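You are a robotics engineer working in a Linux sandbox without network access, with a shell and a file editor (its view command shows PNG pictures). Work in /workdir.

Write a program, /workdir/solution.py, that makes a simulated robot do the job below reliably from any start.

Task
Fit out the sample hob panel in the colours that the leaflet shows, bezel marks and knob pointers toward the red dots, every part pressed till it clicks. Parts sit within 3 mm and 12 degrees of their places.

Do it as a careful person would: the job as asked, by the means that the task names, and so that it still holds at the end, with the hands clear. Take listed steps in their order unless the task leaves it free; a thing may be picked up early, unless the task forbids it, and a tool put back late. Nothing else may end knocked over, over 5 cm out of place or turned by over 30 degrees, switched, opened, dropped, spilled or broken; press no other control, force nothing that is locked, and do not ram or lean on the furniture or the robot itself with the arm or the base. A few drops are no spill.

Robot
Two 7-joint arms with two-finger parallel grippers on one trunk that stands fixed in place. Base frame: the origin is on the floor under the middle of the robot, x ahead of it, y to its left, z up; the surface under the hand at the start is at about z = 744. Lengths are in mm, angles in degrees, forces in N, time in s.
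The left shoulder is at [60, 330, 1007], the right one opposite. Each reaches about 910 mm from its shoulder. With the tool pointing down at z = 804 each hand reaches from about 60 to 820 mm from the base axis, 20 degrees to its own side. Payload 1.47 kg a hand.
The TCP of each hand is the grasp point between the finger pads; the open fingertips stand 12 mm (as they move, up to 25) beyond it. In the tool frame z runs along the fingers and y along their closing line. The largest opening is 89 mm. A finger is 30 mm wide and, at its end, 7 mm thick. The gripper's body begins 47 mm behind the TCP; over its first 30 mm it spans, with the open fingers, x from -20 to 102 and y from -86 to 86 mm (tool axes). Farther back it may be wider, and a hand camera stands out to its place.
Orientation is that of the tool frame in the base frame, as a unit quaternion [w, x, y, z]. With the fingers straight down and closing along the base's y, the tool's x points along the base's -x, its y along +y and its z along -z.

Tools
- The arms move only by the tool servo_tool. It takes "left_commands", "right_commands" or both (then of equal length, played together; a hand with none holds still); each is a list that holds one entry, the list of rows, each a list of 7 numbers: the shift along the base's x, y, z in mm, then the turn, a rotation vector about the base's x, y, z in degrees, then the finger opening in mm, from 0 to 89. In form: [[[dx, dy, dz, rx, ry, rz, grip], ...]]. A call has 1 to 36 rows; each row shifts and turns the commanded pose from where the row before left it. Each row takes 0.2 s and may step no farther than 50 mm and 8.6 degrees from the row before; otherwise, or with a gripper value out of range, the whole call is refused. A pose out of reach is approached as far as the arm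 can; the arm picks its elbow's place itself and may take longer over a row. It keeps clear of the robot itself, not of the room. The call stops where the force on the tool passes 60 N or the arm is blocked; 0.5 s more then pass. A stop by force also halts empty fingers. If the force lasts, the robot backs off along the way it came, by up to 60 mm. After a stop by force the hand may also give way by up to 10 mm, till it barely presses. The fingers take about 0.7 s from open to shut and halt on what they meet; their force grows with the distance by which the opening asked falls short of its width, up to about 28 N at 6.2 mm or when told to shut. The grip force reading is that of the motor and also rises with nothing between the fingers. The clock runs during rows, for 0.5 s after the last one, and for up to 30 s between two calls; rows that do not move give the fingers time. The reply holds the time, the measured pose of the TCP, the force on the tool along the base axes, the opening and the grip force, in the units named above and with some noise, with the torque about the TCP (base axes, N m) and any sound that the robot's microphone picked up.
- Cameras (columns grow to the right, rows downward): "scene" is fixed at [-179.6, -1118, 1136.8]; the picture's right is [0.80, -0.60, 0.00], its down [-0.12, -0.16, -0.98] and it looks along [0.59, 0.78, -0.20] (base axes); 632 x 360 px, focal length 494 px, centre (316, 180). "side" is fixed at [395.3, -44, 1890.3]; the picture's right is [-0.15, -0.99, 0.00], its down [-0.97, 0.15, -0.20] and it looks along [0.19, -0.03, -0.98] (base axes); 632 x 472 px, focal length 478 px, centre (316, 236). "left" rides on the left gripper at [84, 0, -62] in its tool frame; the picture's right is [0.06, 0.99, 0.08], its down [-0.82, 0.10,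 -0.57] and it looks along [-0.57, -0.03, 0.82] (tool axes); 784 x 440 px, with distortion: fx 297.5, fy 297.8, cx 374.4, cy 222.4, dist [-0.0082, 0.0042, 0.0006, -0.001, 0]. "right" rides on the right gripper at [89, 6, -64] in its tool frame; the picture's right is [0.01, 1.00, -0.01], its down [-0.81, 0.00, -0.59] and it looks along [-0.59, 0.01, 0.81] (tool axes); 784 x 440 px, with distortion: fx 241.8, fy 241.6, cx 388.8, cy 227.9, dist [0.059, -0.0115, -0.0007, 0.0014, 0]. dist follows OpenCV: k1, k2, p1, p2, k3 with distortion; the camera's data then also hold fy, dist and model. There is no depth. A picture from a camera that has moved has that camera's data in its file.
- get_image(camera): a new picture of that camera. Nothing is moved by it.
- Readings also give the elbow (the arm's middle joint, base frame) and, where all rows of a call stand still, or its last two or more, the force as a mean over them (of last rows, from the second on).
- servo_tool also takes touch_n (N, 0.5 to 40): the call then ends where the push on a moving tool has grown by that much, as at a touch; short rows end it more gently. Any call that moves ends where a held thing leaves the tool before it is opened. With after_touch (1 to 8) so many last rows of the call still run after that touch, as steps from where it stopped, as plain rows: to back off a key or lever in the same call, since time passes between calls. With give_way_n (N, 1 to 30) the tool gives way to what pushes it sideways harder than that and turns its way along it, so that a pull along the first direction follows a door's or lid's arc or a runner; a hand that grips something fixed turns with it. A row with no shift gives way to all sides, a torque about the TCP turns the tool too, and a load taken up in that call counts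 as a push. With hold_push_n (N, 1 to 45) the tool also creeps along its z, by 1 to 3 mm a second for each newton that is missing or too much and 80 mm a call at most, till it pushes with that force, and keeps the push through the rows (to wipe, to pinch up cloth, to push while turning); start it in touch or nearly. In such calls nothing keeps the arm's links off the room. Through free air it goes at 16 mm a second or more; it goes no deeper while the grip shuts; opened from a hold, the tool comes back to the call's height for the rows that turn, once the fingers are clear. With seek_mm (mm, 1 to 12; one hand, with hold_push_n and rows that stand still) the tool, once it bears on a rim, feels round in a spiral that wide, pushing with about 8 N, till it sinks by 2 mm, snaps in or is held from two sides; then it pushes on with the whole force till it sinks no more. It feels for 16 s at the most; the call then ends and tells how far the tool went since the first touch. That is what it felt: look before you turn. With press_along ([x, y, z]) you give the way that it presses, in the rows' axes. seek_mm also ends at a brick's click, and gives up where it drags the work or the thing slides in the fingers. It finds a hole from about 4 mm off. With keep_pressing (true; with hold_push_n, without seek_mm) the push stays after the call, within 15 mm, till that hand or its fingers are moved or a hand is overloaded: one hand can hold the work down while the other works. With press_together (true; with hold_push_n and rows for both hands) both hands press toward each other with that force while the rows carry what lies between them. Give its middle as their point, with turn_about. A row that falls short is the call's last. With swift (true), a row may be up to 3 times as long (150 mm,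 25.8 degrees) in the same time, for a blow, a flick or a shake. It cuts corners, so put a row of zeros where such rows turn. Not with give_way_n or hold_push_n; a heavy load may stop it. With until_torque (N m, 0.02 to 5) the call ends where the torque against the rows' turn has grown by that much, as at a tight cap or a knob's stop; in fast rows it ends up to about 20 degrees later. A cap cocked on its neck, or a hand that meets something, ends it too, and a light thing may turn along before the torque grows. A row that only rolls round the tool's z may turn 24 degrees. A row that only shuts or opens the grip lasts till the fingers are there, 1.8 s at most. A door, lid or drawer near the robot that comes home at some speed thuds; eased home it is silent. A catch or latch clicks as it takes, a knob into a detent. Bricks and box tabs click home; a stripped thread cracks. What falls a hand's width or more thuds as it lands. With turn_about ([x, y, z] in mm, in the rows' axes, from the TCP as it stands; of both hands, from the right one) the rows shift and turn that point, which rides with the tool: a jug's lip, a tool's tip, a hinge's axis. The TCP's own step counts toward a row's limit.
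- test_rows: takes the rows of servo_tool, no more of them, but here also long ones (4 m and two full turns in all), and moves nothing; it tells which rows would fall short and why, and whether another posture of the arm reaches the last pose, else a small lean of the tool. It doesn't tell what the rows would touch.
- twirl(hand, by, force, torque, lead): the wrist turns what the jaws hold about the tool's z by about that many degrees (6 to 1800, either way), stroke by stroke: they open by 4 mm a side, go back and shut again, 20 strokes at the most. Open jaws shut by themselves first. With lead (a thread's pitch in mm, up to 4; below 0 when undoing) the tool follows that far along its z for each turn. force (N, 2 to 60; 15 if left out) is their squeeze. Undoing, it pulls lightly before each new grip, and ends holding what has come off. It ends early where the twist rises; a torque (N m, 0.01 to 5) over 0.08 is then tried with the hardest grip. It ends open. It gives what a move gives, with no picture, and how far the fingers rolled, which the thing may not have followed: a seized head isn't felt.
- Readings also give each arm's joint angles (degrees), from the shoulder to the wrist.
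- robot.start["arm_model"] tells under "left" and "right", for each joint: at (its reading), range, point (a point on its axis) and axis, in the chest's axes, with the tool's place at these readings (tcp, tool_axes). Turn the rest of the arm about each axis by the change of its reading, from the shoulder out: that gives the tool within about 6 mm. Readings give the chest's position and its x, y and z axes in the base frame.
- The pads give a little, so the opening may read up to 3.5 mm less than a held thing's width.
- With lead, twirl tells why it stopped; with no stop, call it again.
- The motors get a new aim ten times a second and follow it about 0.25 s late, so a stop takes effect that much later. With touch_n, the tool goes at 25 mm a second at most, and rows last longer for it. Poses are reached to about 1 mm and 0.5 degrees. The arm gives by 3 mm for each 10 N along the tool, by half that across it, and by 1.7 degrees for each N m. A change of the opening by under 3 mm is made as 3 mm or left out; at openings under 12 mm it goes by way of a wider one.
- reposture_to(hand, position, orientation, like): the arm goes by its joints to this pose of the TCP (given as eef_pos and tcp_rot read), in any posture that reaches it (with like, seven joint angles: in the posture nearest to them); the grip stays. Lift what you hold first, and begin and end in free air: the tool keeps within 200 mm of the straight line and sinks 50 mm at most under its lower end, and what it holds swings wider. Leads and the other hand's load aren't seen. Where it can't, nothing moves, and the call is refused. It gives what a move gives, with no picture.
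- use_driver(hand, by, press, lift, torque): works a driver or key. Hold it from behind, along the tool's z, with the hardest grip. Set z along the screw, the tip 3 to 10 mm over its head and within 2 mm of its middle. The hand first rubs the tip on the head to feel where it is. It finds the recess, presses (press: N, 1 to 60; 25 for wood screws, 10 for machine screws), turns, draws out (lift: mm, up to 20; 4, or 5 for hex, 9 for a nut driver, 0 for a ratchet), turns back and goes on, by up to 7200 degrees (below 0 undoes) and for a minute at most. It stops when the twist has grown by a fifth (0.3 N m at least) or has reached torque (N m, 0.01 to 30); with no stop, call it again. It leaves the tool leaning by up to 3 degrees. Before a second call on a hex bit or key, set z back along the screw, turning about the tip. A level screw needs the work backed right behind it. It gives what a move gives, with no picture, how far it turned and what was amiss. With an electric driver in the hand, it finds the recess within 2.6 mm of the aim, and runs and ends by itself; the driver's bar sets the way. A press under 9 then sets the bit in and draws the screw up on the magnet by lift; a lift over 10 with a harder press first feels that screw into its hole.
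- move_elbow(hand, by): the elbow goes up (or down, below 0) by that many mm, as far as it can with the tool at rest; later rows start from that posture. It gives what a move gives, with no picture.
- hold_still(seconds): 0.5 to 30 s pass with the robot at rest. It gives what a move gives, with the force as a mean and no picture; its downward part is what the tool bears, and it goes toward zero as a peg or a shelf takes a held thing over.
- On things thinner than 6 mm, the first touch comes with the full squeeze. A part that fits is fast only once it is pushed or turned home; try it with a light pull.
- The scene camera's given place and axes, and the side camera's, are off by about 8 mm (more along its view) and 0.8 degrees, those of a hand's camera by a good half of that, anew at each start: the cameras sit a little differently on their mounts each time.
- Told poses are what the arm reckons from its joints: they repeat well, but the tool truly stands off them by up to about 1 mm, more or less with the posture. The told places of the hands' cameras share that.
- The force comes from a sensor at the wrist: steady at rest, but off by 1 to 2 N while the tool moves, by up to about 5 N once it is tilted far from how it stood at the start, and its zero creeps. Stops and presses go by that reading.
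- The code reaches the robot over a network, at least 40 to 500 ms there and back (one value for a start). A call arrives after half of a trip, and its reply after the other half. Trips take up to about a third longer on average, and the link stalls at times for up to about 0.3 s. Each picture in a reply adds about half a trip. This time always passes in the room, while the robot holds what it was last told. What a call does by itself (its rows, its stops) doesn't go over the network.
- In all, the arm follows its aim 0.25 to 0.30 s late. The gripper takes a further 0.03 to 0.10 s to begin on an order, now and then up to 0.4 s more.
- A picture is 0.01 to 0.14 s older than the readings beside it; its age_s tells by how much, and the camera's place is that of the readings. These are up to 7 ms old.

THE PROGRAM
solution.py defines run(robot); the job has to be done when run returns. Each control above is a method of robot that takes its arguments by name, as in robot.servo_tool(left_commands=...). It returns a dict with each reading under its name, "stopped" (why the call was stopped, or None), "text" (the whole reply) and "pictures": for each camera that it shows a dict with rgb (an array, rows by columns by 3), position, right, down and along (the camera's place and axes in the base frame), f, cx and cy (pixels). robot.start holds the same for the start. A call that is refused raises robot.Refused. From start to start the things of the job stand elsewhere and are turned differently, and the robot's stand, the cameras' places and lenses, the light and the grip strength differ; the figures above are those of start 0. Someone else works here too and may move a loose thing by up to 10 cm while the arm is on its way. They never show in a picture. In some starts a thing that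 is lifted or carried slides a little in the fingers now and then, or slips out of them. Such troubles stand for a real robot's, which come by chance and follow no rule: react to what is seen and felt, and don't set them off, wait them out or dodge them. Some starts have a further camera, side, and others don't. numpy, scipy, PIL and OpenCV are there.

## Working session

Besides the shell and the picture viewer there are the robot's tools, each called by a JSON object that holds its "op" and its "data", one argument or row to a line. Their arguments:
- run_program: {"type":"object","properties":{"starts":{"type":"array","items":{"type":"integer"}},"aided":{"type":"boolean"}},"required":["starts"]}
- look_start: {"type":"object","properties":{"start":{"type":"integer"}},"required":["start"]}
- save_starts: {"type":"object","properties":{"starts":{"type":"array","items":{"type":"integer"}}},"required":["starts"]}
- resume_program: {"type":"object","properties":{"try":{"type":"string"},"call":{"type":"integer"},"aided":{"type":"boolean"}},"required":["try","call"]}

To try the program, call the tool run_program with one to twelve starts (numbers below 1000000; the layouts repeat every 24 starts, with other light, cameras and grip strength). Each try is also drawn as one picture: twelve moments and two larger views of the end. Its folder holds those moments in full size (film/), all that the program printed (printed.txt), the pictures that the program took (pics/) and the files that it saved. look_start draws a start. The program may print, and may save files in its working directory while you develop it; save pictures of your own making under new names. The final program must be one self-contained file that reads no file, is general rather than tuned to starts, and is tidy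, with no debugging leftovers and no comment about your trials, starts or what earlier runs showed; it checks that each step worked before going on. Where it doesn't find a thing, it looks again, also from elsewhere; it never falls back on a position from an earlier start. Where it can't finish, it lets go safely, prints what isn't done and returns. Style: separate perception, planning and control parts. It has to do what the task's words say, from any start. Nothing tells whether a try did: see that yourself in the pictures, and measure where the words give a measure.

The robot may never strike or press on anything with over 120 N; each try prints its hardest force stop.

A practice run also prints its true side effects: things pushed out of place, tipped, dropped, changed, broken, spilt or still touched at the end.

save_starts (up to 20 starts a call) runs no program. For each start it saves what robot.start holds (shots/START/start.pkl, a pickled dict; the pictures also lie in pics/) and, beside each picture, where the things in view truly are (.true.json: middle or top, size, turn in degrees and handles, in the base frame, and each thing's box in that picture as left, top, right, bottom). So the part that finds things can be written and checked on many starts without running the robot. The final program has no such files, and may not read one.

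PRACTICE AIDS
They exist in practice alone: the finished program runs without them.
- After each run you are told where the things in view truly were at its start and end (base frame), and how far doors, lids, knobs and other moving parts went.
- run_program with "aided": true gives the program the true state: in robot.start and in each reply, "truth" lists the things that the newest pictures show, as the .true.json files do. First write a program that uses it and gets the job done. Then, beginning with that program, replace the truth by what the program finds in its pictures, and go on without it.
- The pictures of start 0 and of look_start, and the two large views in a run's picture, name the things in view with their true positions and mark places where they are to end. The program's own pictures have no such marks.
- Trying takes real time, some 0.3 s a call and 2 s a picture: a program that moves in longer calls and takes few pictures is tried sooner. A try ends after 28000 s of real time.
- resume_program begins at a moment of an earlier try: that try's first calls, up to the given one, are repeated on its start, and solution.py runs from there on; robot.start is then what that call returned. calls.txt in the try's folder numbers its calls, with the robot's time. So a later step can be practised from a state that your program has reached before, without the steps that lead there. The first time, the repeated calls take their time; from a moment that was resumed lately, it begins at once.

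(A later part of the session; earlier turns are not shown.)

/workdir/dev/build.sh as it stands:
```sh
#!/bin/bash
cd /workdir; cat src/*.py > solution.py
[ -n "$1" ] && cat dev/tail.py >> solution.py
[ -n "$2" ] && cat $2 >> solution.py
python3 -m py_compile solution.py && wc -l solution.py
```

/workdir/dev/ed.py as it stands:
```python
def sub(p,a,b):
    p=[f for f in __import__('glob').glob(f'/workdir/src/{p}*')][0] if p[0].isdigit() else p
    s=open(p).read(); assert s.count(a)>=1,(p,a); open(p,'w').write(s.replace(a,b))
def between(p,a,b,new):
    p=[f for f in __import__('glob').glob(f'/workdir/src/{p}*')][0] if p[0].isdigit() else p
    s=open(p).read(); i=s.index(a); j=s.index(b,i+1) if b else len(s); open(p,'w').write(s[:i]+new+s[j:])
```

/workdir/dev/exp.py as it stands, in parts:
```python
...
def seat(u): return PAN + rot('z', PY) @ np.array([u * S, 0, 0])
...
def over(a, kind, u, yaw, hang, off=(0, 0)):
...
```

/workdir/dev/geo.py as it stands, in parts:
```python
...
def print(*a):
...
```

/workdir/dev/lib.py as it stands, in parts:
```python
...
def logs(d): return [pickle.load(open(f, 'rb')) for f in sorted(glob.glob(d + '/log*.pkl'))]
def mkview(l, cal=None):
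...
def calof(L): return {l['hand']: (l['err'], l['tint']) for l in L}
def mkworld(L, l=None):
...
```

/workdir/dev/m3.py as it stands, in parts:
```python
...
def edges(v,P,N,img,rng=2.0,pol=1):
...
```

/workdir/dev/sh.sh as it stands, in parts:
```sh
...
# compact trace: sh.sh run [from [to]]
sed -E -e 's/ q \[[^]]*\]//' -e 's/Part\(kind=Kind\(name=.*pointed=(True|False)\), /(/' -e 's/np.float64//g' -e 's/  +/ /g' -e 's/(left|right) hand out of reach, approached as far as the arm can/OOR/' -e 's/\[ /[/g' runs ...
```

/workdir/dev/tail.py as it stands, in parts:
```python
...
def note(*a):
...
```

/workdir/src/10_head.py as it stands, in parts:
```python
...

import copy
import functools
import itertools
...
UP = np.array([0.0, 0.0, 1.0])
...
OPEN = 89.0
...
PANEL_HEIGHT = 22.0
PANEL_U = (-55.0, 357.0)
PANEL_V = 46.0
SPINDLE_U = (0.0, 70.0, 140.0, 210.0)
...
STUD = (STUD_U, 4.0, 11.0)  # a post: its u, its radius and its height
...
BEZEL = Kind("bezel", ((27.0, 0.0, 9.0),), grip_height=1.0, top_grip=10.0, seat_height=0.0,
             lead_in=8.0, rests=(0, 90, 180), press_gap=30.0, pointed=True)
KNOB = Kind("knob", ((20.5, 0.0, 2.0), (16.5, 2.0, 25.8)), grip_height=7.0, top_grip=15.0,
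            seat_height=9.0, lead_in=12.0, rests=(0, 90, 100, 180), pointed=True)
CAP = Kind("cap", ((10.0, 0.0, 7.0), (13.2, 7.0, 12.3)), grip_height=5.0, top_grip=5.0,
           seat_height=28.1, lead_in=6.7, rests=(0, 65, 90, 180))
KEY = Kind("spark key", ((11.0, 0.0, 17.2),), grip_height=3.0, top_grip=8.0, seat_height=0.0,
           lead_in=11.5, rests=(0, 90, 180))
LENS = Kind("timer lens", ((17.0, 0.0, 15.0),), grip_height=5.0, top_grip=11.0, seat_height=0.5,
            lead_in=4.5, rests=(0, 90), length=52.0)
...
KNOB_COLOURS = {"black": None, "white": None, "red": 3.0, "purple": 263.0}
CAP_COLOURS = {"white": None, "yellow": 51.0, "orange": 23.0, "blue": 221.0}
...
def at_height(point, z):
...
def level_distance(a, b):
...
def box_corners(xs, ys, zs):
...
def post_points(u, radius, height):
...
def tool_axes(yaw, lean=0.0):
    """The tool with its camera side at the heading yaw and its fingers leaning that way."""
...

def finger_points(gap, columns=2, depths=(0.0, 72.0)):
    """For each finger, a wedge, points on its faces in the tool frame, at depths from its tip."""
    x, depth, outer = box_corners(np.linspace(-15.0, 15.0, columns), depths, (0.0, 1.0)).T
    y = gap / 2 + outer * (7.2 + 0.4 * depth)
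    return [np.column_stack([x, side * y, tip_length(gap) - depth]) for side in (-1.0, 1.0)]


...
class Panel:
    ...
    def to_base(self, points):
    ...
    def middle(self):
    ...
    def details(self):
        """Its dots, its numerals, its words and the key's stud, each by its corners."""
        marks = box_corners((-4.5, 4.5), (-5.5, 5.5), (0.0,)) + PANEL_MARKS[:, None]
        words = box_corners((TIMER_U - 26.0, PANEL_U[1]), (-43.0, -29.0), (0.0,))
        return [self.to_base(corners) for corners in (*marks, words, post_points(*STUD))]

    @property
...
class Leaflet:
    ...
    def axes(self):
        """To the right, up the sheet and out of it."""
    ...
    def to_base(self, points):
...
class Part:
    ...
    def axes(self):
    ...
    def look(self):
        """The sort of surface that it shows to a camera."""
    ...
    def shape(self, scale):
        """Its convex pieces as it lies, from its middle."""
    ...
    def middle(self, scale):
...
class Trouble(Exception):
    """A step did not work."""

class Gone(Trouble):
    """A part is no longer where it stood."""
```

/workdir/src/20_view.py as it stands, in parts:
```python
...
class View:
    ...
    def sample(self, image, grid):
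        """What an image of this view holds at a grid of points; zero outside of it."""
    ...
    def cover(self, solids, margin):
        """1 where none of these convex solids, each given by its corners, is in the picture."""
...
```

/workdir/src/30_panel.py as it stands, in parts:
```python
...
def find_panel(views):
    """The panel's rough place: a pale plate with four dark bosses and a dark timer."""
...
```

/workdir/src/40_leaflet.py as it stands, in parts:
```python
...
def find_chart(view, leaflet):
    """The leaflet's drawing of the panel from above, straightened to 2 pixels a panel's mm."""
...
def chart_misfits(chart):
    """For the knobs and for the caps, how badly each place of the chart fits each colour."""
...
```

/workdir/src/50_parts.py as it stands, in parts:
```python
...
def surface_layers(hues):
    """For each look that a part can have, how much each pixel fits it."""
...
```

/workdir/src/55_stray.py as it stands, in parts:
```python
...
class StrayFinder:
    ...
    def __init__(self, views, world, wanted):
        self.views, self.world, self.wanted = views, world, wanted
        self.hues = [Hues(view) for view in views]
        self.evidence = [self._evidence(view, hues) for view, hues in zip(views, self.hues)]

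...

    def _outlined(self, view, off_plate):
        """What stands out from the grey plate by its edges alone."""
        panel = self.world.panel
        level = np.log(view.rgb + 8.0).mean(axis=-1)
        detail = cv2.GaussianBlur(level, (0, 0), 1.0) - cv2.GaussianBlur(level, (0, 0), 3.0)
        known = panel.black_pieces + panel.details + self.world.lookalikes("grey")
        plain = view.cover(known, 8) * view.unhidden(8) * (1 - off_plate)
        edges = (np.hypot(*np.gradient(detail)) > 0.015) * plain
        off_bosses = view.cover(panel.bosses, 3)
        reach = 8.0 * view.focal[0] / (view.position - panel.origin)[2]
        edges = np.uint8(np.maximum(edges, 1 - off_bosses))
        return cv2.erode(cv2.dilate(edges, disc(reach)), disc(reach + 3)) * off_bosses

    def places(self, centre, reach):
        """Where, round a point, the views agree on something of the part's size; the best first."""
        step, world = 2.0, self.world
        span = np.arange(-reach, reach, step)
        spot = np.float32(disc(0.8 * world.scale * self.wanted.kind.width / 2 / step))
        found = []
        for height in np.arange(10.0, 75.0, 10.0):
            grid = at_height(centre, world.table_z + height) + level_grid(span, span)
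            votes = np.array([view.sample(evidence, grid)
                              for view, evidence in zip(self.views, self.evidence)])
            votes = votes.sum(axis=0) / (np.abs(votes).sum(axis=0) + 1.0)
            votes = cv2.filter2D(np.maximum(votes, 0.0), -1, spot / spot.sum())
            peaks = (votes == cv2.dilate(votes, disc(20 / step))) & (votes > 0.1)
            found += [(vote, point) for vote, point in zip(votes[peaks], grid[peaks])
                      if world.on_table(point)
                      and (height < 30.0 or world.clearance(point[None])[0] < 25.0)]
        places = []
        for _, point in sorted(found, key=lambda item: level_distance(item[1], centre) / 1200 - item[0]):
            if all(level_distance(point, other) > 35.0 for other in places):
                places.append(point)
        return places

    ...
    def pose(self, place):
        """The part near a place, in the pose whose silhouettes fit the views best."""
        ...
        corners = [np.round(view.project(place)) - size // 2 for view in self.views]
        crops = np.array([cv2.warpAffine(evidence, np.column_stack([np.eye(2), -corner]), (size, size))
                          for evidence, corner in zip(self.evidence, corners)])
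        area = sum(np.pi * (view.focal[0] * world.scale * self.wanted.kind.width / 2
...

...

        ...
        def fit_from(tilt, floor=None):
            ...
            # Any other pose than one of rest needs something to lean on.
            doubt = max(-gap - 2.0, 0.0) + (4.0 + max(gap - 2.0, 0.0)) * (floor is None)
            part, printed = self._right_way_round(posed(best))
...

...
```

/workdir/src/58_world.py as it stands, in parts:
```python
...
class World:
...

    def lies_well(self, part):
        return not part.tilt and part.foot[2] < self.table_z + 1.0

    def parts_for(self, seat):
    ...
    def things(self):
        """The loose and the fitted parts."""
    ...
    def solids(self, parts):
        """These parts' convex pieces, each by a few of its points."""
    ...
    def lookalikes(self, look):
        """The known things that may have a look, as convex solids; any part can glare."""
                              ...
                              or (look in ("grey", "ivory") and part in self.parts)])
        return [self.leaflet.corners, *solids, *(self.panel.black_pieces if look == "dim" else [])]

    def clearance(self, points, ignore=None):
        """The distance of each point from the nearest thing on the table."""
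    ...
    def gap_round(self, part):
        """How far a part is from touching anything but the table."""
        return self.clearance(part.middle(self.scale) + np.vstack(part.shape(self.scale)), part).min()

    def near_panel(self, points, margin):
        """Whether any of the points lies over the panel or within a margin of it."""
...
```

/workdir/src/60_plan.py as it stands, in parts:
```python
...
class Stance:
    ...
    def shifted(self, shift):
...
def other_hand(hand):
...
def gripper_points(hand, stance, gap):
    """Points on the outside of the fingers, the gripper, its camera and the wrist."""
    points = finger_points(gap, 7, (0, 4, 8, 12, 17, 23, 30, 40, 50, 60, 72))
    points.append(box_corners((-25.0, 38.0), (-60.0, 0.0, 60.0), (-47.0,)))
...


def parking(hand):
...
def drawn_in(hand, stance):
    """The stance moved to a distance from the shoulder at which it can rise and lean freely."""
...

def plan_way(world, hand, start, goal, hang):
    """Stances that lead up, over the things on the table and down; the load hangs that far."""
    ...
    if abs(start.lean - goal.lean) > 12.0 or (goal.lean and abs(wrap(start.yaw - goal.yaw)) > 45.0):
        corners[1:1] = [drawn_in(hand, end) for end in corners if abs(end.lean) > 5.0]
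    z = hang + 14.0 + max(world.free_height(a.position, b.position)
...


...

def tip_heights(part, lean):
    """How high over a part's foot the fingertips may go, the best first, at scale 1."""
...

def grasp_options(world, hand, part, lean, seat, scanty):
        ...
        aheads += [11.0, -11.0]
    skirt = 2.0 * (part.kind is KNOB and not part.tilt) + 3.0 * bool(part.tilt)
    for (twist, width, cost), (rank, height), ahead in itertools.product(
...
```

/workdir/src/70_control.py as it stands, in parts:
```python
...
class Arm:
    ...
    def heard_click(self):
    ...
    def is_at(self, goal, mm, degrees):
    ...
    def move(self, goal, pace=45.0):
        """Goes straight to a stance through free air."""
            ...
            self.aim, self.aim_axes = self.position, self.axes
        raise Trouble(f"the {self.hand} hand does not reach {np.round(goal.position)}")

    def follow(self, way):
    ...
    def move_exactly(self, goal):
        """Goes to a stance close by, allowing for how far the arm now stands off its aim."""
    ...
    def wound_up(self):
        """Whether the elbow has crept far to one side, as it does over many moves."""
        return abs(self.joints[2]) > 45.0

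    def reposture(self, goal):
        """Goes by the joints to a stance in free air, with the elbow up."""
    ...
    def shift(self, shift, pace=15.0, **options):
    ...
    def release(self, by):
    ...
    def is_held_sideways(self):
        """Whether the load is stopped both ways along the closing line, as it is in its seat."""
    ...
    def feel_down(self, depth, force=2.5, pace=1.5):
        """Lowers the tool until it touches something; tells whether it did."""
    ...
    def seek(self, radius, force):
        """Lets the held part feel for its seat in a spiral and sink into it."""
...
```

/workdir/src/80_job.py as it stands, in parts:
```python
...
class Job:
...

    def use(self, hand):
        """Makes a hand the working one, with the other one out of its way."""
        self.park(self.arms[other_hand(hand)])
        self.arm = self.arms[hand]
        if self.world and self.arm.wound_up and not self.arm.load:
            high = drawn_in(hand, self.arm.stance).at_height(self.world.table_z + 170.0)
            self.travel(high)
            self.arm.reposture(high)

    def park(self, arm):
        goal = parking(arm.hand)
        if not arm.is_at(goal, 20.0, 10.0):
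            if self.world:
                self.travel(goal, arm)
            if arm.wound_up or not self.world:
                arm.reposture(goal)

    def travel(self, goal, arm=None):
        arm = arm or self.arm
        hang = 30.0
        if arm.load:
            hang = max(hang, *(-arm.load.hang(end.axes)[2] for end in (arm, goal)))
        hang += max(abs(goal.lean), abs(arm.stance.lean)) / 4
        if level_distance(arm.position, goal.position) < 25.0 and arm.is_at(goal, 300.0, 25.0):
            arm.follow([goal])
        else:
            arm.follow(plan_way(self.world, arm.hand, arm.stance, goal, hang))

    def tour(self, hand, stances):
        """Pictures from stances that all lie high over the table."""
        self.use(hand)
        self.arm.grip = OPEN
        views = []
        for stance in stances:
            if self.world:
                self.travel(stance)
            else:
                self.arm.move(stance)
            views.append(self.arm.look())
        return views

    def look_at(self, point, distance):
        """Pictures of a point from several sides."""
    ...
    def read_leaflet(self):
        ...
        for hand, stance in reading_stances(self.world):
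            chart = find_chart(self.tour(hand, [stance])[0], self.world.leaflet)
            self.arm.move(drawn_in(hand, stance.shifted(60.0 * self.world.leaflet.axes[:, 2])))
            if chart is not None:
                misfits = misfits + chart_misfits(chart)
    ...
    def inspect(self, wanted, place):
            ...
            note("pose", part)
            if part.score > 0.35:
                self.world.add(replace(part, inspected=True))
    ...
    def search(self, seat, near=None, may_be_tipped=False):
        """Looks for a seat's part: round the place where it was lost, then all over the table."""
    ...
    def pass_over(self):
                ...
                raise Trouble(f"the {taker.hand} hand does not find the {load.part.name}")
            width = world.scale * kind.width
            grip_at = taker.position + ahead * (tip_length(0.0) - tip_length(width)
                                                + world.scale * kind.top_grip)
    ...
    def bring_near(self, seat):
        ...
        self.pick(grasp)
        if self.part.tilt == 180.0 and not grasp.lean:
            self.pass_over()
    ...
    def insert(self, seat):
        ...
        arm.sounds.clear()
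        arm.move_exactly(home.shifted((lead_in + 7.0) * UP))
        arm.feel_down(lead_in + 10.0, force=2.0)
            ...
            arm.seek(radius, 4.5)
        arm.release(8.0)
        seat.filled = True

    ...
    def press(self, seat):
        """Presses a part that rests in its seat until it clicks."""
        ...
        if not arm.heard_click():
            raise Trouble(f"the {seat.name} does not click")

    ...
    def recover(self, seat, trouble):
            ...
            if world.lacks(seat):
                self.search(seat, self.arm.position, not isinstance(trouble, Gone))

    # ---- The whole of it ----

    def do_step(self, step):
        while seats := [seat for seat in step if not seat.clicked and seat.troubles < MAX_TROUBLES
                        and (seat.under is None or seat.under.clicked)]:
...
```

```bash
cd /workdir; cat > /tmp/e.py <<'E'
exec(open('dev/ed.py').read())
# geometry
sub('10','PANEL_U = (-55.0, 357.0)\nPANEL_V = 46.0','PANEL_U = (-55.0, 360.0)\nPANEL_V = 45.5')
sub('10','''def finger_points(gap, columns=2, depths=(0.0, 72.0)):
    """For each finger, a wedge, points on its faces in the tool frame, at depths from its tip."""
    x, depth, outer = box_corners(np.linspace(-15.0, 15.0, columns), depths, (0.0, 1.0)).T''',
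'''def finger_points(gap, columns=(-15.0, 15.0), depths=(0.0, 72.0)):
    """For each finger, a wedge, points on its faces in the tool frame, at depths from its tip."""
    x, depth, outer = box_corners(columns, depths, (0.0, 1.0)).T''')
sub('60','points = finger_points(gap, 7, (0, 4, 8, 12, 17, 23, 30, 40, 50, 60, 72))',
 'points = finger_points(gap, np.linspace(-17.5, 17.5, 7), (0, 4, 8, 12, 17, 23, 30, 40, 50, 60, 72))')
sub('10','''class Gone(Trouble):
    """A part is no longer where it stood."""
''','''class Gone(Trouble):
    """A part is no longer where it stood."""


class NoClick(Trouble):
    """A part that rests in its seat doesn't click under the hardest press."""


class OutOfReach(Trouble):
    """An arm fell short of a stance."""
''')
# posture
sub('60','''def plan_way(world''','''def easy_stance(hand, stance):
    """A stance near this one, with the fingers straight down, in which the tool turns freely."""
    return replace(drawn_in(hand, stance), lean=0.0)


def plan_way(world''')
sub('60','corners[1:1] = [drawn_in(hand, end) for','corners[1:1] = [easy_stance(hand, end) for')
sub('70','raise Trouble(f"the {self.hand} hand does not reach','raise OutOfReach(f"the {self.hand} hand does not reach')
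sub('70','''        """Whether the elbow has crept far to one side, as it does over many moves."""
        return abs(self.joints[2]) > 45.0''','''        """Whether the elbow has crept far to one side or the wrist has gone over."""
        return abs(self.joints[2]) > 45.0 or abs(self.joints[4]) > 80.0 + abs(self.stance.lean)''')
between('80','    def use(self','    def look_at(','''    def use(self, hand):
        """Makes a hand the working one, with the other one out of its way."""
        self.park(self.arms[other_hand(hand)])
        self.arm = self.arms[hand]
        if self.world and self.arm.wound_up and not self.arm.load:
            self.unwind(self.arm)

    def unwind(self, arm):
        """Brings an arm back to its easy posture, high over the table."""
        high = easy_stance(arm.hand, arm.stance).at_height(self.world.table_z + 170.0)
        try:
            arm.follow(self.way_to(high, arm))
        except OutOfReach:
            if arm.position[2] < self.world.table_z + 100.0:
                arm.shift(high.position - arm.position)
        arm.reposture(high)

    def park(self, arm):
        goal = parking(arm.hand)
        if not arm.is_at(goal, 20.0, 10.0):
            if self.world:
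                self.travel(goal, arm)
            if arm.wound_up or not self.world:
                arm.reposture(goal)

    def way_to(self, goal, arm):
        if not self.world or (level_distance(arm.position, goal.position) < 25.0
                              and arm.is_at(goal, 300.0, 25.0)):
            return [goal]
        hang = 30.0
        if arm.load:
            hang = max(hang, *(-arm.load.hang(axes)[2] for axes in (arm.axes, goal.axes, tool_axes(0.0))))
        hang += max(abs(goal.lean), abs(arm.stance.lean)) / 4
        return plan_way(self.world, arm.hand, arm.stance, goal, hang)

    def travel(self, goal, arm=None):
        arm = arm or self.arm
        try:
            arm.follow(self.way_to(goal, arm))
        except OutOfReach:
            if self.world:
                self.unwind(arm)
            else:
                arm.reposture(easy_stance(arm.hand, arm.stance).shifted(40.0 * UP))
            arm.follow(self.way_to(goal, arm))

    def tour(self, hand, stances):
        """Pictures from those of the stances, all high over the table, that the hand reaches."""
        views = []
        for stance in stances:
            self.use(hand)
            self.arm.grip = OPEN
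            with contextlib.suppress(OutOfReach):
                self.travel(stance)
                views.append(self.arm.look())
        return views

''')
sub('10','import copy\n','import contextlib\nimport copy\n')
sub('80','''            chart = find_chart(self.tour(hand, [stance])[0], self.world.leaflet)
            self.arm.move(drawn_in(hand, stance.shifted(60.0 * self.world.leaflet.axes[:, 2])))
''','''            views = self.tour(hand, [stance])
            if not views:
                continue
            chart = find_chart(views[0], self.world.leaflet)
            self.arm.move(drawn_in(hand, stance.shifted(60.0 * self.world.leaflet.axes[:, 2])))
''')
# insertion
between('80','        arm.move_exactly(home.shifted((lead_in + 7.0) * UP))','        arm.release(8.0)\n        seat.filled','''        for radius in (3.0, 4.0, 6.0, 8.0):
            arm.move_exactly(home.shifted((lead_in + 7.0) * UP))
            arm.feel_down(lead_in + 10.0, force=2.0)
            note("proud", arm.position - home.position)
            touch = arm.position[2]
            if touch - home.position[2] > 2.6 and not arm.heard_click():
                arm.seek(radius, 4.5)
                note("proud", arm.position - home.position)
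            if arm.position[2] - home.position[2] < min(lead_in / 2, 3.2) + 0.3 or arm.heard_click():
                break
            # A load that has slid in the fingers is home while the tool still stands high.
            if (touch - arm.position[2] > 2.0 or radius > 3.0) and arm.is_held_sideways():
                break
            arm.shift((lead_in + 7.0 + home.position[2] - arm.position[2]) * UP, 3.0)
        else:
            raise Trouble(f"the {seat.name} does not go in")
''')
sub('80','raise Trouble(f"the {seat.name} does not click")','raise NoClick(f"the {seat.name} does not click")')
sub('80','''                self.search(seat, self.arm.position, not isinstance(trouble, Gone))
''','''                self.search(seat, self.arm.position, not isinstance(trouble, Gone))
        if isinstance(trouble, NoClick) and seat.kind is LENS:
            # The lens looks the same from both faces, but clicks only the right way up.
            for lens in world.parts_for(seat):
                lens.tilt = lens.tilt or 180.0
''')
sub('80','''            width = world.scale * kind.width
            grip_at''','''            width = np.ptp(load.points[:, 0]) if kind.length else world.scale * kind.width
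            grip_at''')
E
python3 /tmp/e.py; cat dev/t7.py dev/t7.sh dev/lib.py; head -20 dev/t3.py
```

```text
# stray finder vs truth: t7.py RUNPREFIX... ; picture of evidence for the listed cases with PIC=run:last,...
exec(open('/workdir/dev/lib.py').read())
KK = {k.name: k for k in KN.values()}
pics = os.environ.get('PIC', '').split(','); ims = []
for d in sorted(sum((glob.glob(f'/workdir/runs/{a}*') for a in sys.argv[1:]), [])):
    fs = sorted(glob.glob(d + '/stray*.pkl'))
    if not fs: continue
    L = logs(d); cal = calof(L); run = os.path.basename(d).replace('_start', '_')
    for f in fs:
        s = pickle.load(open(f, 'rb')); ls = L[s['first'] - 1:s['last']]
        tag = f"{run}:{s['last']}"
        if not ls or (pics[0] and tag not in pics): continue
        w = mkworld(L, ls[-1]); w.parts = [Part(**dict(p, kind=KK[p['kind']])) for p in s['parts']]
        views = [mkview(l, cal) for l in ls]; wanted = Part(KK[s['kind']], np.zeros(3), s['colour'])
        A = sum(np.eye(3) - np.outer(v.axes[:, 2], v.axes[:, 2]) for v in views)
        mid = np.mean([v.tcp for v in views], axis=0)
        truth = {tuple(t['centre']): t for l in ls for t in l['truth'] or [] if KN.get(t['name']) is wanted.kind}
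        truth = [t for t in truth.values() if not any(p.kind is wanted.kind and np.linalg.norm(p.middle(w.scale) - t['centre']) < 7 for p in w.things())]
        t = min(truth, key=lambda t: level_distance(t['centre'], mid), default=None)
        t0 = time.time(); F = StrayFinder(views, w, wanted)
        close = len(views) <= 3 and views[0].position[2] - w.table_z < 215
        tt = t and (t['centre'], 'yaw', t['yaw'], 'tilt', t['tilt'], 'uvw', w.panel.from_base(t['centre']).round().astype(int).tolist())
        p = None
        if close:
            pl = F.places(np.array(t['centre']) if t and level_distance(t['centre'], mid) < 70 else mid, 50.0)
            p = pl and F.pose(pl[0])
            bad = not p or not t or np.abs(p.middle(w.scale) - t['centre']).max() > 2 or abs(p.tilt - t['tilt']) > 8 or p.score < .6
            if bad or pics[0]: print(tag, wanted.name, 'TRUE', *(tt or ()), '| POSE', *((('err', t and (p.middle(w.scale) - t['centre']).round(1), 'ang', round(p.angle), 'tilt', round(p.tilt), 'score', round(p.score, 2))) if p else ()), f'{time.time() - t0:.1f}s')
        else:
            pl = F.places(mid, 900.0)
            if not (t and pl and level_distance(pl[0], t['centre']) < 15): print(tag, wanted.name, 'far', len(views), 'dist', [t and round(level_distance(x, t['centre'])) for x in pl[:5]], len(pl))
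        if pics[0]:
            c = np.array(t['centre']) if t else pl[0]
            for v in views[:3]:
                im = v.rgb.copy()
                if p:
                    for piece in v.project(p.middle(w.scale) + p.shape(w.scale)):
                        for q in piece[::2 if len(piece) > 8 else 1]: cv2.circle(im, tuple(np.round(q).astype(int)), 0, (255, 0, 255))
                ims.append(crop(v, c, 80, 70, 1.6, im))
            ims += [crop(v, c, 80, 70, 1.6, np.dstack([128 + 120 * e] * 3)) for v, e in zip(views[:3], F.evidence)]
if ims: sheet(ims, 6)
#!/bin/bash
cd /workdir; rm -f view/a.png; i=0
for a in "$@"; do for d in runs/$a*; do echo $(basename $d); done; done | xargs -P2 -I{} sh -c 'OMP_NUM_THREADS=1 python3 dev/t7.py {} > /tmp/t7_{}.txt'
for a in "$@"; do cat /tmp/t7_$a*.txt; done | sed -e 's/\.0,/,/g' -e 's/\.0\]/]/g' -e 's/  */ /g' -e 's/TRUE \[[^]]*\]//'
import glob, pickle, json, time, sys, os
exec(''.join(open(f).read() for f in sorted(glob.glob('/workdir/src/*.py'))))
np.set_printoptions(suppress=True, precision=2, linewidth=200)
def logs(d): return [pickle.load(open(f, 'rb')) for f in sorted(glob.glob(d + '/log*.pkl'))]
def mkview(l, cal=None):
    pic = dict(l['pic'])
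    if pic['rgb'].ndim < 3: pic['rgb'] = cv2.imdecode(pic['rgb'], 1)
    v = View(pic, l['hand'], l['gap']); v.tcp, v.tool = l['p'], l['R']
    return v.corrected(*cal[l['hand']]) if cal else v
def calof(L): return {l['hand']: (l['err'], l['tint']) for l in L}
def mkworld(L, l=None):
    w = World(Panel(**L[-1]['panel']), Leaflet(**L[-1]['leaflet']))
    w.seats = [s for st in plan_steps(["black", "white", "red", "purple"], ["yellow", "blue", "white", "orange"]) for s in st]
    for s in w.seats: s.filled = bool(l and l['filled']) and (s.kind.name, s.u) in l['filled']
    return w
KN = {'knob bezel': BEZEL, 'hob knob': KNOB, 'centre cap': CAP, 'timer lens': LENS, 'spark key': KEY}
def startviews(i):
    s = pickle.load(open(f'/workdir/shots/{i}/start.pkl', 'rb'))
    return [View(s['pictures'][h], h, np.array(s[h + '_eef_pos']), Rotation.from_quat(np.roll(s[h + '_tcp_rot'], -1)).as_matrix(), s[h + '_finger_gap']) for h in SIDE]
def bgr(a): return np.ascontiguousarray(np.clip(a, 0, 255).astype(np.uint8)[..., ::-1])
def sheet(ims, cols, out='/workdir/view/a.png'):
    ims = list(ims); h = max(i.shape[0] for i in ims); w = max(i.shape[1] for i in ims)
    ims = [cv2.copyMakeBorder(i, 0, h - i.shape[0], 0, w - i.shape[1], 0) for i in ims]
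    while len(ims) % cols: ims.append(ims[0] * 0)
    cv2.imwrite(out, np.vstack([np.hstack(ims[r:r + cols]) for r in range(0, len(ims), cols)]))
def label(im, t, p=(2, 11), c=(0, 255, 255)): cv2.putText(im, str(t), (int(p[0]), int(p[1])), 0, .4, c, 1); return im
if os.path.exists('/workdir/view/a.png'): os.remove('/workdir/view/a.png')
def crop(v, p, w=100, h=80, f=1.7, img=None):
    c = v.project(p); im = v.rgb if img is None else img
    return cv2.resize(bgr(cv2.getRectSubPix(np.float32(im), (2 * w, 2 * h), tuple(map(float, c)))), None, fx=f, fy=f)
exec(open('dev/lib.py').read())
# survey detection against truth
for d in sorted(sum((glob.glob(f'runs/{a}*') for a in sys.argv[1:]),[])):
    L=logs(d); c=calof(L); w=mkworld(L)
    for l in L[:6]: w.observe(mkview(l,c))
    T=list({tuple(t['centre']):t for l in L[:6] for t in l['truth'] if t['name']!='leaflet'}.values())
    out=[]
    for q in sorted(w.parts,key=lambda q:q.name):
        t=min(T,key=lambda t:level_distance(t['centre'],q.foot)); e=level_distance(t['centre'],q.foot)
        out.append(f"{q.name} {q.score:.2f}"+(f" h{q.hue:.0f}" if q.hue is not None else '')+(f" FALSE {q.foot[:2].round()}" if e>10 or KN[t['name']] is not q.kind else f' e{e:.0f}' if e>3 else ''))
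    print(d,len(w.parts),'|'.join(out))
    print('   uv range',w.panel.from_base([t['centre'] for t in T]).min(0)[:2].round(),w.panel.from_base([t['centre'] for t in T]).max(0)[:2].round())
```

View /workdir/view/a.png

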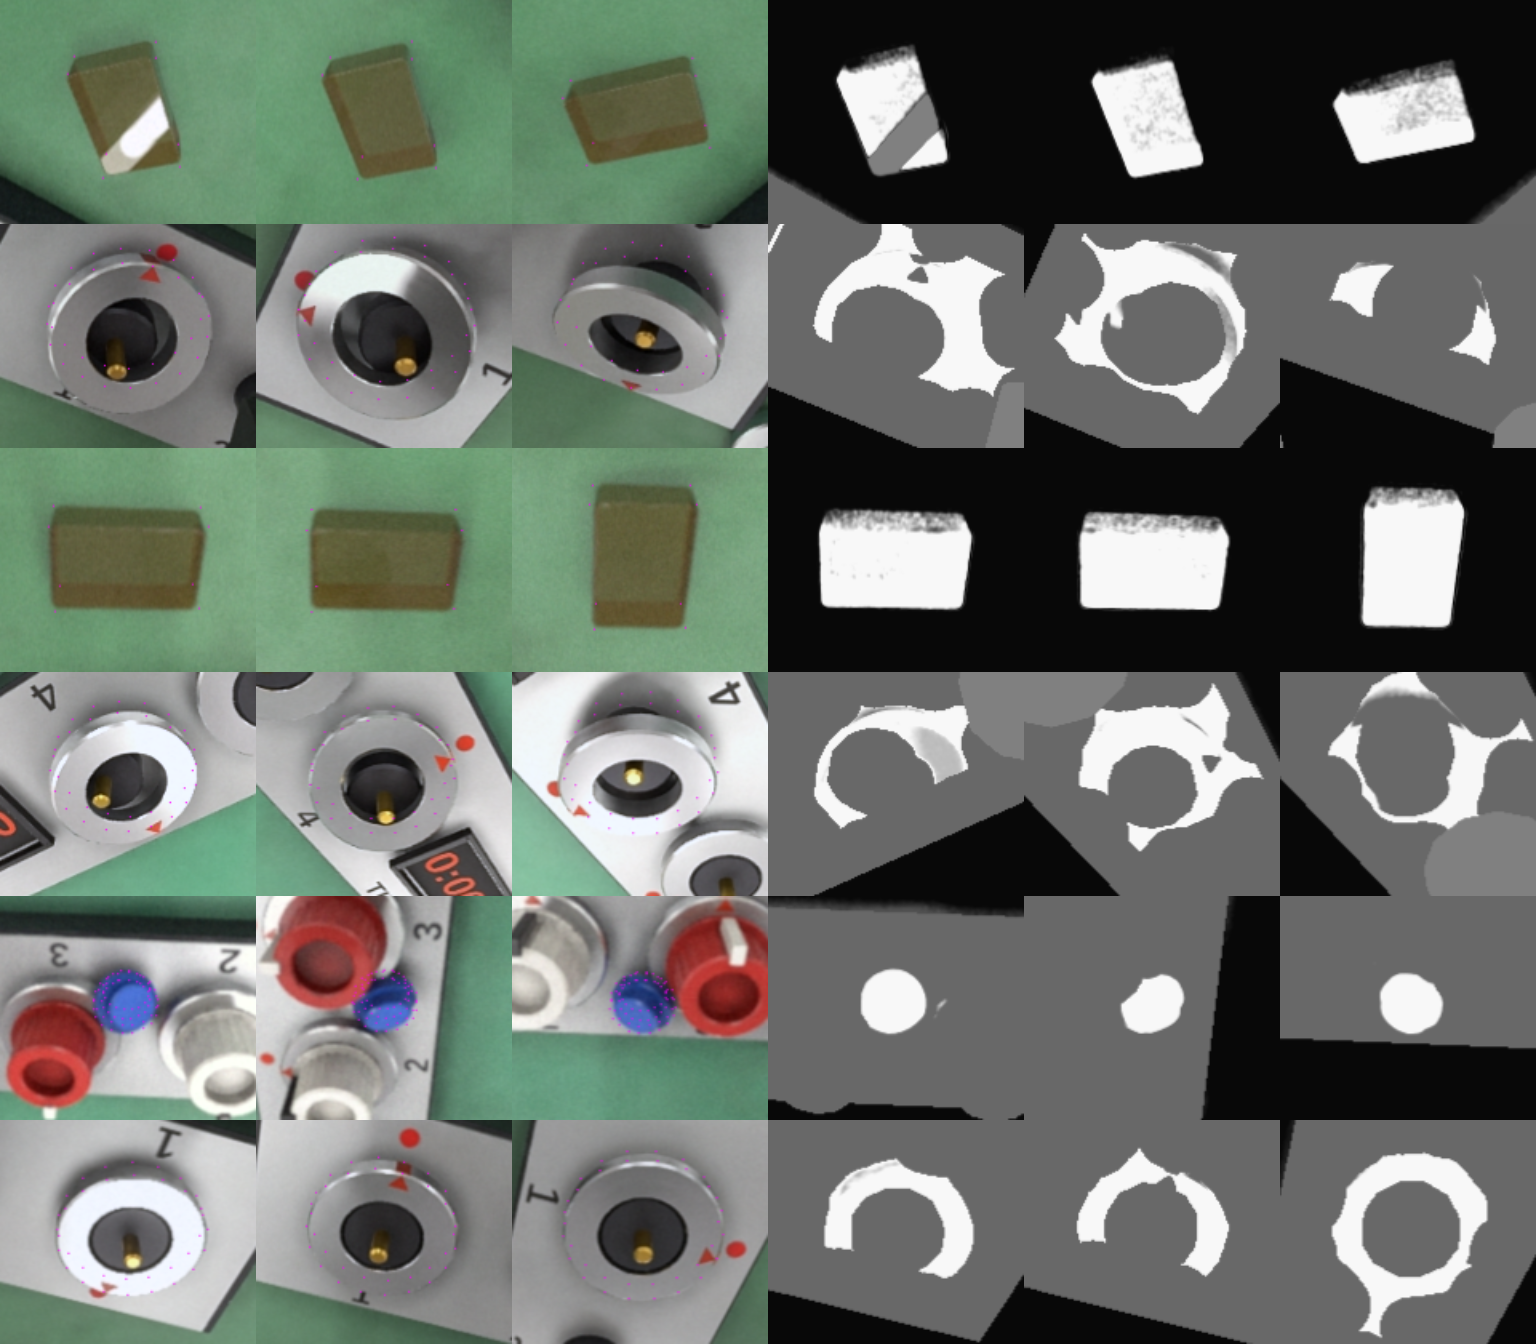

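```bash
cd /workdir; cat > /tmp/e.py <<'E'
exec(open('dev/ed.py').read())
between('55','        self.evidence = [self._evidence','    def _outlined(','''        self.likeness = [self._likeness(view, hues) for view, hues in zip(views, self.hues)]

    def _likeness(self, view, hues):
        """How much each pixel looks like the part, and whether that pixel counts."""
        world, look = self.world, self.wanted.look
        layer = surface_layers(hues)["ringed" if self.wanted.kind is KEY else look] * (1 - hues.shadow)
        seen = hues.seen * view.cover(world.lookalikes(look), 3)
        if self.wanted.kind is BEZEL:
            off_plate = view.cover([world.panel.plate], 2)
            layer = layer * np.maximum(off_plate, self._outlined(view, off_plate))
            layer = np.maximum(layer, 0.4 * (1 - off_plate))
        if self.wanted.kind is LENS:
            seen = seen * (1 - hues.pale * view.cover([world.panel.plate], 2))  # glare
        return np.maximum(layer, 0.3 * hues.shadow), seen

    def evidence(self, z):
        """For each view: up to 1 where a pixel speaks for a part at a height, -1 where against."""
        world = self.world
        screens = [solid for solid in (world.panel.body, *world.solids(world.things()))
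                   if solid[:, 2].max() > z]
        return [np.float32((np.maximum(2 * layer, 0.8 - 0.8 * view.cover(screens, 1)) - 1) * seen)
                for view, (layer, seen) in zip(self.views, self.likeness)]

''')
sub('55','''        found = []
        for height in''','''        found, evidence = [], self.evidence(world.table_z)
        for height in''')
sub('55','''            votes = np.array([view.sample(evidence, grid)
                              for view, evidence in zip(self.views, self.evidence)])''','''            votes = np.array([view.sample(image, grid) for view, image in zip(self.views, evidence)])''')
sub('55','''        crops = np.array([cv2.warpAffine(evidence, np.column_stack([np.eye(2), -corner]), (size, size))
                          for evidence, corner in zip(self.evidence, corners)])''','''        evidence = self.evidence(place[2] + 4.0 if world.near_panel(place, 0.0) else world.table_z)
        crops = np.array([cv2.warpAffine(image, np.column_stack([np.eye(2), -corner]), (size, size))
                          for image, corner in zip(evidence, corners)])''')
sub('58','''        return [self.leaflet.corners, *solids, *(self.panel.black_pieces if look == "dim" else [])]''',
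'''        of_panel = {"dim": self.panel.black_pieces, "ivory": [self.panel.stud]}
        return [self.leaflet.corners, *solids, *of_panel.get(look, [])]''')
sub('10','''        return [self.to_base(corners) for corners in (*marks, words, post_points(*STUD))]
''','''        return [*map(self.to_base, (*marks, words)), self.stud]

    @property
    def stud(self):
        return self.to_base(post_points(*STUD))
''')
between('60','def tip_heights(','    skirt = 2.0 *','''def tip_heights(part, lean, scanty):
    """How high over a part's foot the fingertips may go, the best first, at scale 1."""
    half = -part.shape(1.0)[..., 2].min()
    if part.tipped:
        heights = [max(half - depth + 0.24 * min(lean, 0.0), 1.5) for depth in (8.0, 4.0)]
    elif part.tilt:
        heights = [{KNOB: 16.0, KEY: 9.2, CAP: 6.2}.get(part.kind, part.kind.grip_height)]
    else:
        heights = [(4.5 if part.kind is KNOB else 2.0) if lean else part.kind.grip_height]
    if scanty:
        upright = abs(part.axes[2, 2])
        highest = half + (part.kind.height / 2 - 4.0) * upright - 2.0 * (1 - upright)
        heights += list(np.linspace(heights[-1], highest, 3)[1:])
    return heights


def grasp_options(world, hand, part, lean, seat, scanty):
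    """The grasps in reach at one lean, with costs; scanty ones hold by the fingers' very edges."""
    heights, aheads = tip_heights(part, lean, scanty), (0.0, 6.0, -6.0, 11.0, -11.0)[:3 + 2 * scanty]
''')
sub('80','if part.score > 0.35:','if part.score > (0.25 if part.kind is BEZEL else 0.45):')
sub('dev/t7.py','F.evidence)','F.evidence(c[2]+4 if w.near_panel(c,0) else 0))')
E
python3 /tmp/e.py; time dev/t7.sh 013 014 | cut -c1-170
```

```text
013_5:28 bezel  yaw -26.0 tilt 4 uvw [-107, -5, -7] | POSE 0.6s
013_8:31 bezel  yaw 81.0 tilt 0 uvw [-72, 121, -18] | POSE err [218.1 -0.8 51. ] ang -63 tilt 122 score 0.19 2.9s
013_8:34 bezel  yaw 81.0 tilt 0 uvw [-72, 121, -18] | POSE err [0.2 0. 0.5] ang -168 tilt 180 score 0.64 2.7s
013_8:37 bezel far 3 dist [39, 6, 230] 3
013_8:40 bezel  yaw 81.0 tilt 0 uvw [-73, 122, -18] | POSE err [223.5 0.3 51.8] ang -64 tilt 116 score 0.2 2.9s
013_8:43 bezel  yaw 81.0 tilt 0 uvw [-73, 122, -18] | POSE err [-0.2 -0.6 0.5] ang 179 tilt 180 score 0.54 1.2s
013_8:47 bezel far 3 dist [93, 7, 242, 204] 4
013_8:50 bezel  yaw 135.0 tilt 0 uvw [-16, 145, -18] | POSE err [158.1 64.9 81.2] ang -77 tilt 101 score 0.22 2.8s
013_8:57 bezel far 3 dist [38, 6] 2
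013_8:60 bezel  yaw 81.0 tilt 0 uvw [-73, 122, -18] | POSE err [-0.3 0.1 0.5] ang 177 tilt 180 score 0.53 2.7s
013_8:66 bezel far 3 dist [41, 6, 226] 3
013_8:183 timer lens  yaw 81.0 tilt 0 uvw [297, -71, -15] | POSE err [2.1 1.1 0.7] ang 79 tilt 0 score 0.69 1.9s
013_9:34 bezel  yaw -30.0 tilt 26 uvw [5, -68, -7] | POSE err [ 1.5 -0.4 -0.6] ang -174 tilt 22 score 0.59 2.8s
013_9:37 bezel  yaw -30.0 tilt 26 uvw [5, -68, -7] | POSE 0.6s
013_9:40 bezel  yaw -30.0 tilt 26 uvw [5, -68, -7] | POSE 0.6s
013_9:51 bezel  yaw -30.0 tilt 26 uvw [5, -68, -7] | POSE err [ 1.7 -0.3 -0.5] ang -175 tilt 22 score 0.59 2.7s
013_9:76 black knob  yaw -128.0 tilt 177 uvw [-10, -166, -10] | POSE err [ 0.6 -0.9 1. ] ang -174 tilt 180 score 0.59 1.0s
013_9:113 timer lens far 3 dist [None, None, None, None] 4
013_9:116 timer lens TRUE | POSE err None ang 25 tilt 0 score 0.64 0.8s
013_9:119 timer lens  yaw -144.0 tilt 180 uvw [335, 117, -16] | POSE err [ 1.7 -0.6 1.3] ang 38 tilt 0 score 0.66 0.8s
014_11:23 bezel far 3 dist [27, 25] 2
014_11:26 bezel  yaw -72.0 tilt 15 uvw [1, 8, 12] | POSE err [-0.3 -0.2 -7.9] ang 19 tilt 0 score 0.36 3.3s
014_11:29 bezel  yaw -72.0 tilt 15 uvw [1, 8, 12] | POSE err [-0.9 -0.4 -7.9] ang 19 tilt 0 score 0.37 3.3s
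014_11:37 bezel far 8 dist [25, 17] 2
014_11:40 bezel  yaw -72.0 tilt 15 uvw [1, 8, 12] | POSE err [-0.8 -0.6 -7.9] ang 19 tilt 0 score 0.37 3.2s
014_11:47 bezel far 3 dist [20] 1
014_11:50 bezel  yaw -88.0 tilt 15 uvw [-5, 3, 12] | POSE err [ 0.7 -1.2 -7.9] ang 4 tilt 0 score 0.38 3.2s
014_11:68 black knob  yaw -78.0 tilt 17 uvw [26, -31, 19] | POSE err [ 1. -0.7 -6.3] ang 27 tilt 0 score 0.51 2.6s
014_11:104 white cap far 3 dist [4775, 4754, 4689, 4719, 4631] 7
014_11:107 white cap  yaw -125.0 tilt 90 uvw [-4703, 2646, -728] | POSE err [-2273.5 -5199.7 760.4] ang -44 tilt 65 score 0.37 2.5s
014_11:110 white cap  yaw -125.0 tilt 90 uvw [-4703, 2646, -728] | POSE 0.3s
014_11:113 white cap far 3 dist [5726, 5669, 5607, 5682, 5619] 8
014_11:116 white cap  yaw -125.0 tilt 90 uvw [-4703, 2646, -728] | POSE 0.3s
014_11:135 white cap far 3 dist [5728, 5666, 5607, 5681, 5630] 8
014_11:138 white cap  yaw -125.0 tilt 90 uvw [-4703, 2646, -728] | POSE 0.3s
014_11:142 white cap far 3 dist [5728, 5666, 5607, 5694, 5629] 9
014_11:145 white cap  yaw -125.0 tilt 90 uvw [-4703, 2646, -728] | POSE 0.3s
014_11:148 white cap far 3 dist [5727, 5666, 5605, 5692, 5629] 9
014_11:151 white cap  yaw -125.0 tilt 90 uvw [-4703, 2646, -728] | POSE 0.2s
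014_11:162 timer lens  yaw 71.0 tilt 168 uvw [309, -41, 8] | POSE err [-1. -0.4 -0.5] ang 165 tilt 23 score 0.73 2.3s
014_11:165 timer lens  yaw 87.0 tilt 180 uvw [310, -132, -14] | POSE err [-0.3 0. -0.5] ang 90 tilt 0 score 0.83 0.8s
014_11:169 timer lens far 3 dist [None, None] 2
014_11:172 timer lens TRUE | POSE err None ang -85 tilt 0 score 0.83 2.2s
014_11:175 timer lens  yaw 103.0 tilt 180 uvw [278, -131, -14] | POSE err [-0.2 0.7 -0.5] ang 103 tilt 0 score 0.82 0.8s
014_11:179 timer lens far 3 dist [None, None, None] 3
014_11:182 timer lens TRUE | POSE err None ang -85 tilt 0 score 0.82 2.3s
014_11:185 timer lens TRUE | POSE err None ang 102 tilt 0 score 0.82 0.9s
014_11:192 timer lens  yaw 95.0 tilt 180 uvw [279, 0, 8] | POSE err [ 0.5 -1.2 1. ] ang -85 tilt 0 score 0.82 2.3s
014_11:195 timer lens  yaw 104.0 tilt 180 uvw [277, -130, -14] | POSE err [ 0.2 0.3 -0.5] ang 101 tilt 0 score 0.82 0.8s
014_11:202 timer lens  yaw 95.0 tilt 180 uvw [279, 1, 8] | POSE err [-0.5 -1.2 1. ] ang -85 tilt 0 score 0.82 2.3s
014_12:25 bezel far 3 dist [18] 1
014_12:28 bezel  yaw -93.0 tilt 15 uvw [202, 4, 13] | POSE err [-0.4 -0.1 -7.6] ang -42 tilt 0 score 0.31 3.3s
014_12:39 bezel  yaw -93.0 tilt 15 uvw [202, 4, 13] | POSE err [-1.1 -1.4 -7.6] ang -8 tilt 0 score 0.34 3.2s
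014_12:61 bezel  yaw -93.0 tilt 15 uvw [202, 4, 13] | POSE err [-1.2 -1. -7.6] ang -9 tilt 0 score 0.32 3.1s
014_12:74 bezel  yaw -93.0 tilt 15 uvw [202, 4, 13] | POSE err [-0.9 -1.2 -7.6] ang -169 tilt 180 score 0.3 2.9s
014_12:89 bezel  yaw -93.0 tilt 15 uvw [202, 4, 13] | POSE err [-0.8 -1. -7.6] ang -172 tilt 180 score 0.34 3.0s
014_12:92 bezel  yaw -93.0 tilt 15 uvw [202, 4, 13] | POSE err [332.4 196.6 -0. ] ang -75 tilt 102 score 0.23 2.5s
014_12:101 bezel  yaw -93.0 tilt 15 uvw [202, 4, 13] | POSE err [-0.8 -0.6 -7.6] ang -10 tilt 0 score 0.31 3.2s
014_12:112 bezel  yaw -93.0 tilt 15 uvw [202, 4, 13] | POSE err [-1.4 -1.1 -7.6] ang -8 tilt 0 score 0.35 3.2s
014_12:115 bezel  yaw -93.0 tilt 15 uvw [202, 4, 13] | POSE err [328.7 196.9 -6.8] ang -77 tilt 99 score 0.24 2.6s
014_12:124 bezel  yaw -93.0 tilt 15 uvw [202, 4, 13] | POSE err [-0.5 -0.7 -7.6] ang -52 tilt 0 score 0.3 3.0s
014_12:127 bezel  yaw -93.0 tilt 15 uvw [202, 4, 13] | POSE err [-1.4 -1.2 -7.6] ang -46 tilt 0 score 0.39 3.1s
014_12:168 blue cap  yaw 153.0 tilt 153 uvw [110, -20, 13] | POSE err [-0.1 -1. -6.1] ang -1 tilt 0 score 0.83 2.4s
014_12:174 blue cap  yaw 170.0 tilt 152 uvw [108, -14, 13] | POSE err [-0.4 0. -6.1] ang 4 tilt 0 score 0.83 2.4s
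014_12:183 blue cap  yaw 170.0 tilt 153 uvw [107, -14, 13] | POSE err [-0.1 -0.3 -6.1] ang 1 tilt 0 score 0.83 2.4s
014_12:189 blue cap  yaw 174.0 tilt 150 uvw [107, -10, 13] | POSE err [-0.4 -0.7 -6.1] ang 8 tilt 0 score 0.81 2.4s
014_12:207 timer lens  yaw -73.0 tilt 0 uvw [269, -15, 14] | POSE err [ 0.4 -0.9 -1.6] ang -86 tilt 6 score 0.47 2.3s
014_13:23 bezel far 3 dist [21, 33] 2
014_13:26 bezel  yaw -89.0 tilt 14 uvw [-3, 2, 10] | POSE err [-0.4 0.7 -5.4] ang -2 tilt 0 score 0.32 3.3s
014_13:29 bezel  yaw -89.0 tilt 14 uvw [-3, 2, 10] | POSE err [-0.1 -0.1 -5.4] ang 2 tilt 0 score 0.5 3.2s
014_13:36 bezel far 3 dist [22, 19] 2
014_13:39 bezel  yaw -92.0 tilt 0 uvw [1, -1, 5] | POSE err [ 0.2 1.3 -0.4] ang -5 tilt 0 score 0.31 3.2s
014_13:42 bezel  yaw -92.0 tilt 0 uvw [1, -1, 5] | POSE err [-0.1 0.8 -0.4] ang -3 tilt 0 score 0.47 3.2s
014_13:70 black knob  yaw -85.0 tilt 29 uvw [31, -8, 20] | POSE err [ 0.8 -0.1 -7.3] ang 2 tilt 0 score 0.43 2.6s
014_13:73 black knob  yaw -85.0 tilt 29 uvw [31, -8, 20] | POSE err [ 0.1 -5.5 -7.3] ang -122 tilt 0 score 0.77 2.7s
014_13:89 blue cap  yaw -58.0 tilt 21 uvw [69, 0, 38] | POSE err [ 0. -1.4 -2.3] ang -1 tilt 0 score 0.79 2.4s
real	4m9.446s
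user	7m36.456s
sys	0m12.551s
```

```bash
cd /workdir; cat > /tmp/e.py <<'E'
exec(open('dev/ed.py').read())
sub('58','''        return self.clearance(part.middle(self.scale) + np.vstack(part.shape(self.scale)), part).min()''',
'''        walls = np.linspace(*np.split(part.shape(self.scale), 2, axis=1), 7).reshape(-1, 3)
        return self.clearance(part.middle(self.scale) + walls, part).min()''')
sub('55','doubt = max(-gap - 2.0, 0.0) + (4.0','doubt = 3 * max(-gap - 1.5, 0.0) + (4.0')
sub('80','''        if self.part.tilt == 180.0 and not grasp.lean:''','''        if self.part.tilt == 180.0 and self.world.lies_low(self.part) and not grasp.lean:''')
sub('58','''    def lies_well(self, part):
        return not part.tilt and part.foot[2] < self.table_z + 1.0
''','''    def lies_low(self, part):
        return part.foot[2] < self.table_z + 1.0

    def lies_well(self, part):
        return not part.tilt and self.lies_low(part)
''')
E
python3 /tmp/e.py; cat > dev/t9.py <<'E'
exec(open('/workdir/dev/lib.py').read())
# chart reading on logged pictures
for d in sorted(sum((glob.glob(f'/workdir/runs/{a}*') for a in sys.argv[1:]),[])):
    L=logs(d); c=calof(L); w=mkworld(L)
    l=[l for l in L if l['panel']][0]
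    ch=find_chart(mkview(l,c),w.leaflet)
    p=find_panel([mkview(l) for l in L[:6]])
    print(os.path.basename(d), ch is not None and [(''.join(x[0] for x in o),round(m,2)) for o,m in map(best_order,chart_misfits(ch),(KNOB_COLOURS,CAP_COLOURS))], (p.origin-w.panel.origin).round(), round(p.yaw-w.panel.yaw,1))
E
python3 dev/t9.py 012 013 014 | sed 's/np.float64//g'; dev/build.sh dev; PIC=014_11:68,014_12:168,014_12:189,014_13:70,014_13:73,014_13:89 python3 dev/t7.py 014 | cut -c1-200
```

```text
012_start3 [('bwrp', (0.51)), ('ybwo', (0.37))] [ 4. -4.  6.] -1.1
012_start5 [('bwrp', (0.51)), ('ybwo', (0.42))] [-0. -1.  9.] -0.4
012_start6 [('bwrp', (0.51)), ('ybwo', (0.4))] [ 5. 12.  2.] 0.1
012_start7 [('bwrp', (0.43)), ('ybwo', (0.45))] [-1. -4. -0.] 0.2
013_start10 [('bwrp', (0.41)), ('ybwo', (0.42))] [-1.  1. -6.] -0.3
013_start5 [('bwrp', (0.5)), ('ybwo', (0.42))] [-1. -1.  9.] -0.3
013_start8 [('bwrp', (0.46)), ('ybwo', (0.43))] [ 0. -5.  6.] 0.8
013_start9 [('bwrp', (0.54)), ('ybwo', (0.41))] [-5. -6. -3.] 0.4
014_start11 [('bwrp', (0.38)), ('ybwo', (0.42))] [ 1. -1.  2.] 0.1
014_start12 [('bwrp', (0.51)), ('ybwo', (0.41))] [ 6.  7. -2.] -0.9
014_start13 [('bwrp', (0.52)), ('ybwo', (0.4))] [-6.  3. 12.] 0.6
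014_start14 [('bwrp', (0.62)), ('ybwo', (0.36))] [ 2.  2. -4.] 0.3
2381 solution.py
014_11:68 black knob TRUE [585.0, 271.0, 782.0] yaw -78.0 tilt 17 uvw [26, -31, 19] | POSE err [ 1.  -0.7 -6.3] ang 27 tilt 0 score 0.51 2.6s
014_12:168 blue cap TRUE [553.0, 4.0, 778.0] yaw 153.0 tilt 153 uvw [110, -20, 13] | POSE err [-0.7  0.1 -1.6] ang -56 tilt 149 score 0.86 2.3s
014_12:189 blue cap TRUE [562.0, 7.0, 778.0] yaw 174.0 tilt 150 uvw [107, -10, 13] | POSE err [-0.8  1.  -2.1] ang -68 tilt 147 score 0.84 2.3s
014_13:70 black knob TRUE [562.0, 136.0, 772.0] yaw -85.0 tilt 29 uvw [31, -8, 20] | POSE err [ 0.8 -0.1 -7.3] ang 2 tilt 0 score 0.43 2.6s
014_13:73 black knob TRUE [562.0, 136.0, 772.0] yaw -85.0 tilt 29 uvw [31, -8, 20] | POSE err [ 0.1 -5.5 -7.3] ang -122 tilt 0 score 0.77 2.5s
014_13:89 blue cap TRUE [569.0, 99.0, 789.0] yaw -58.0 tilt 21 uvw [69, 0, 38] | POSE err [ 0.  -1.4 -2.3] ang -1 tilt 0 score 0.79 2.3s
```

```bash
cd /workdir; sed -i 's/0.25 if part.kind is BEZEL else 0.45/0.26 if part.kind is BEZEL else 0.4/' src/80_job.py; dev/build.sh dev
```

```text
2381 solution.py
```

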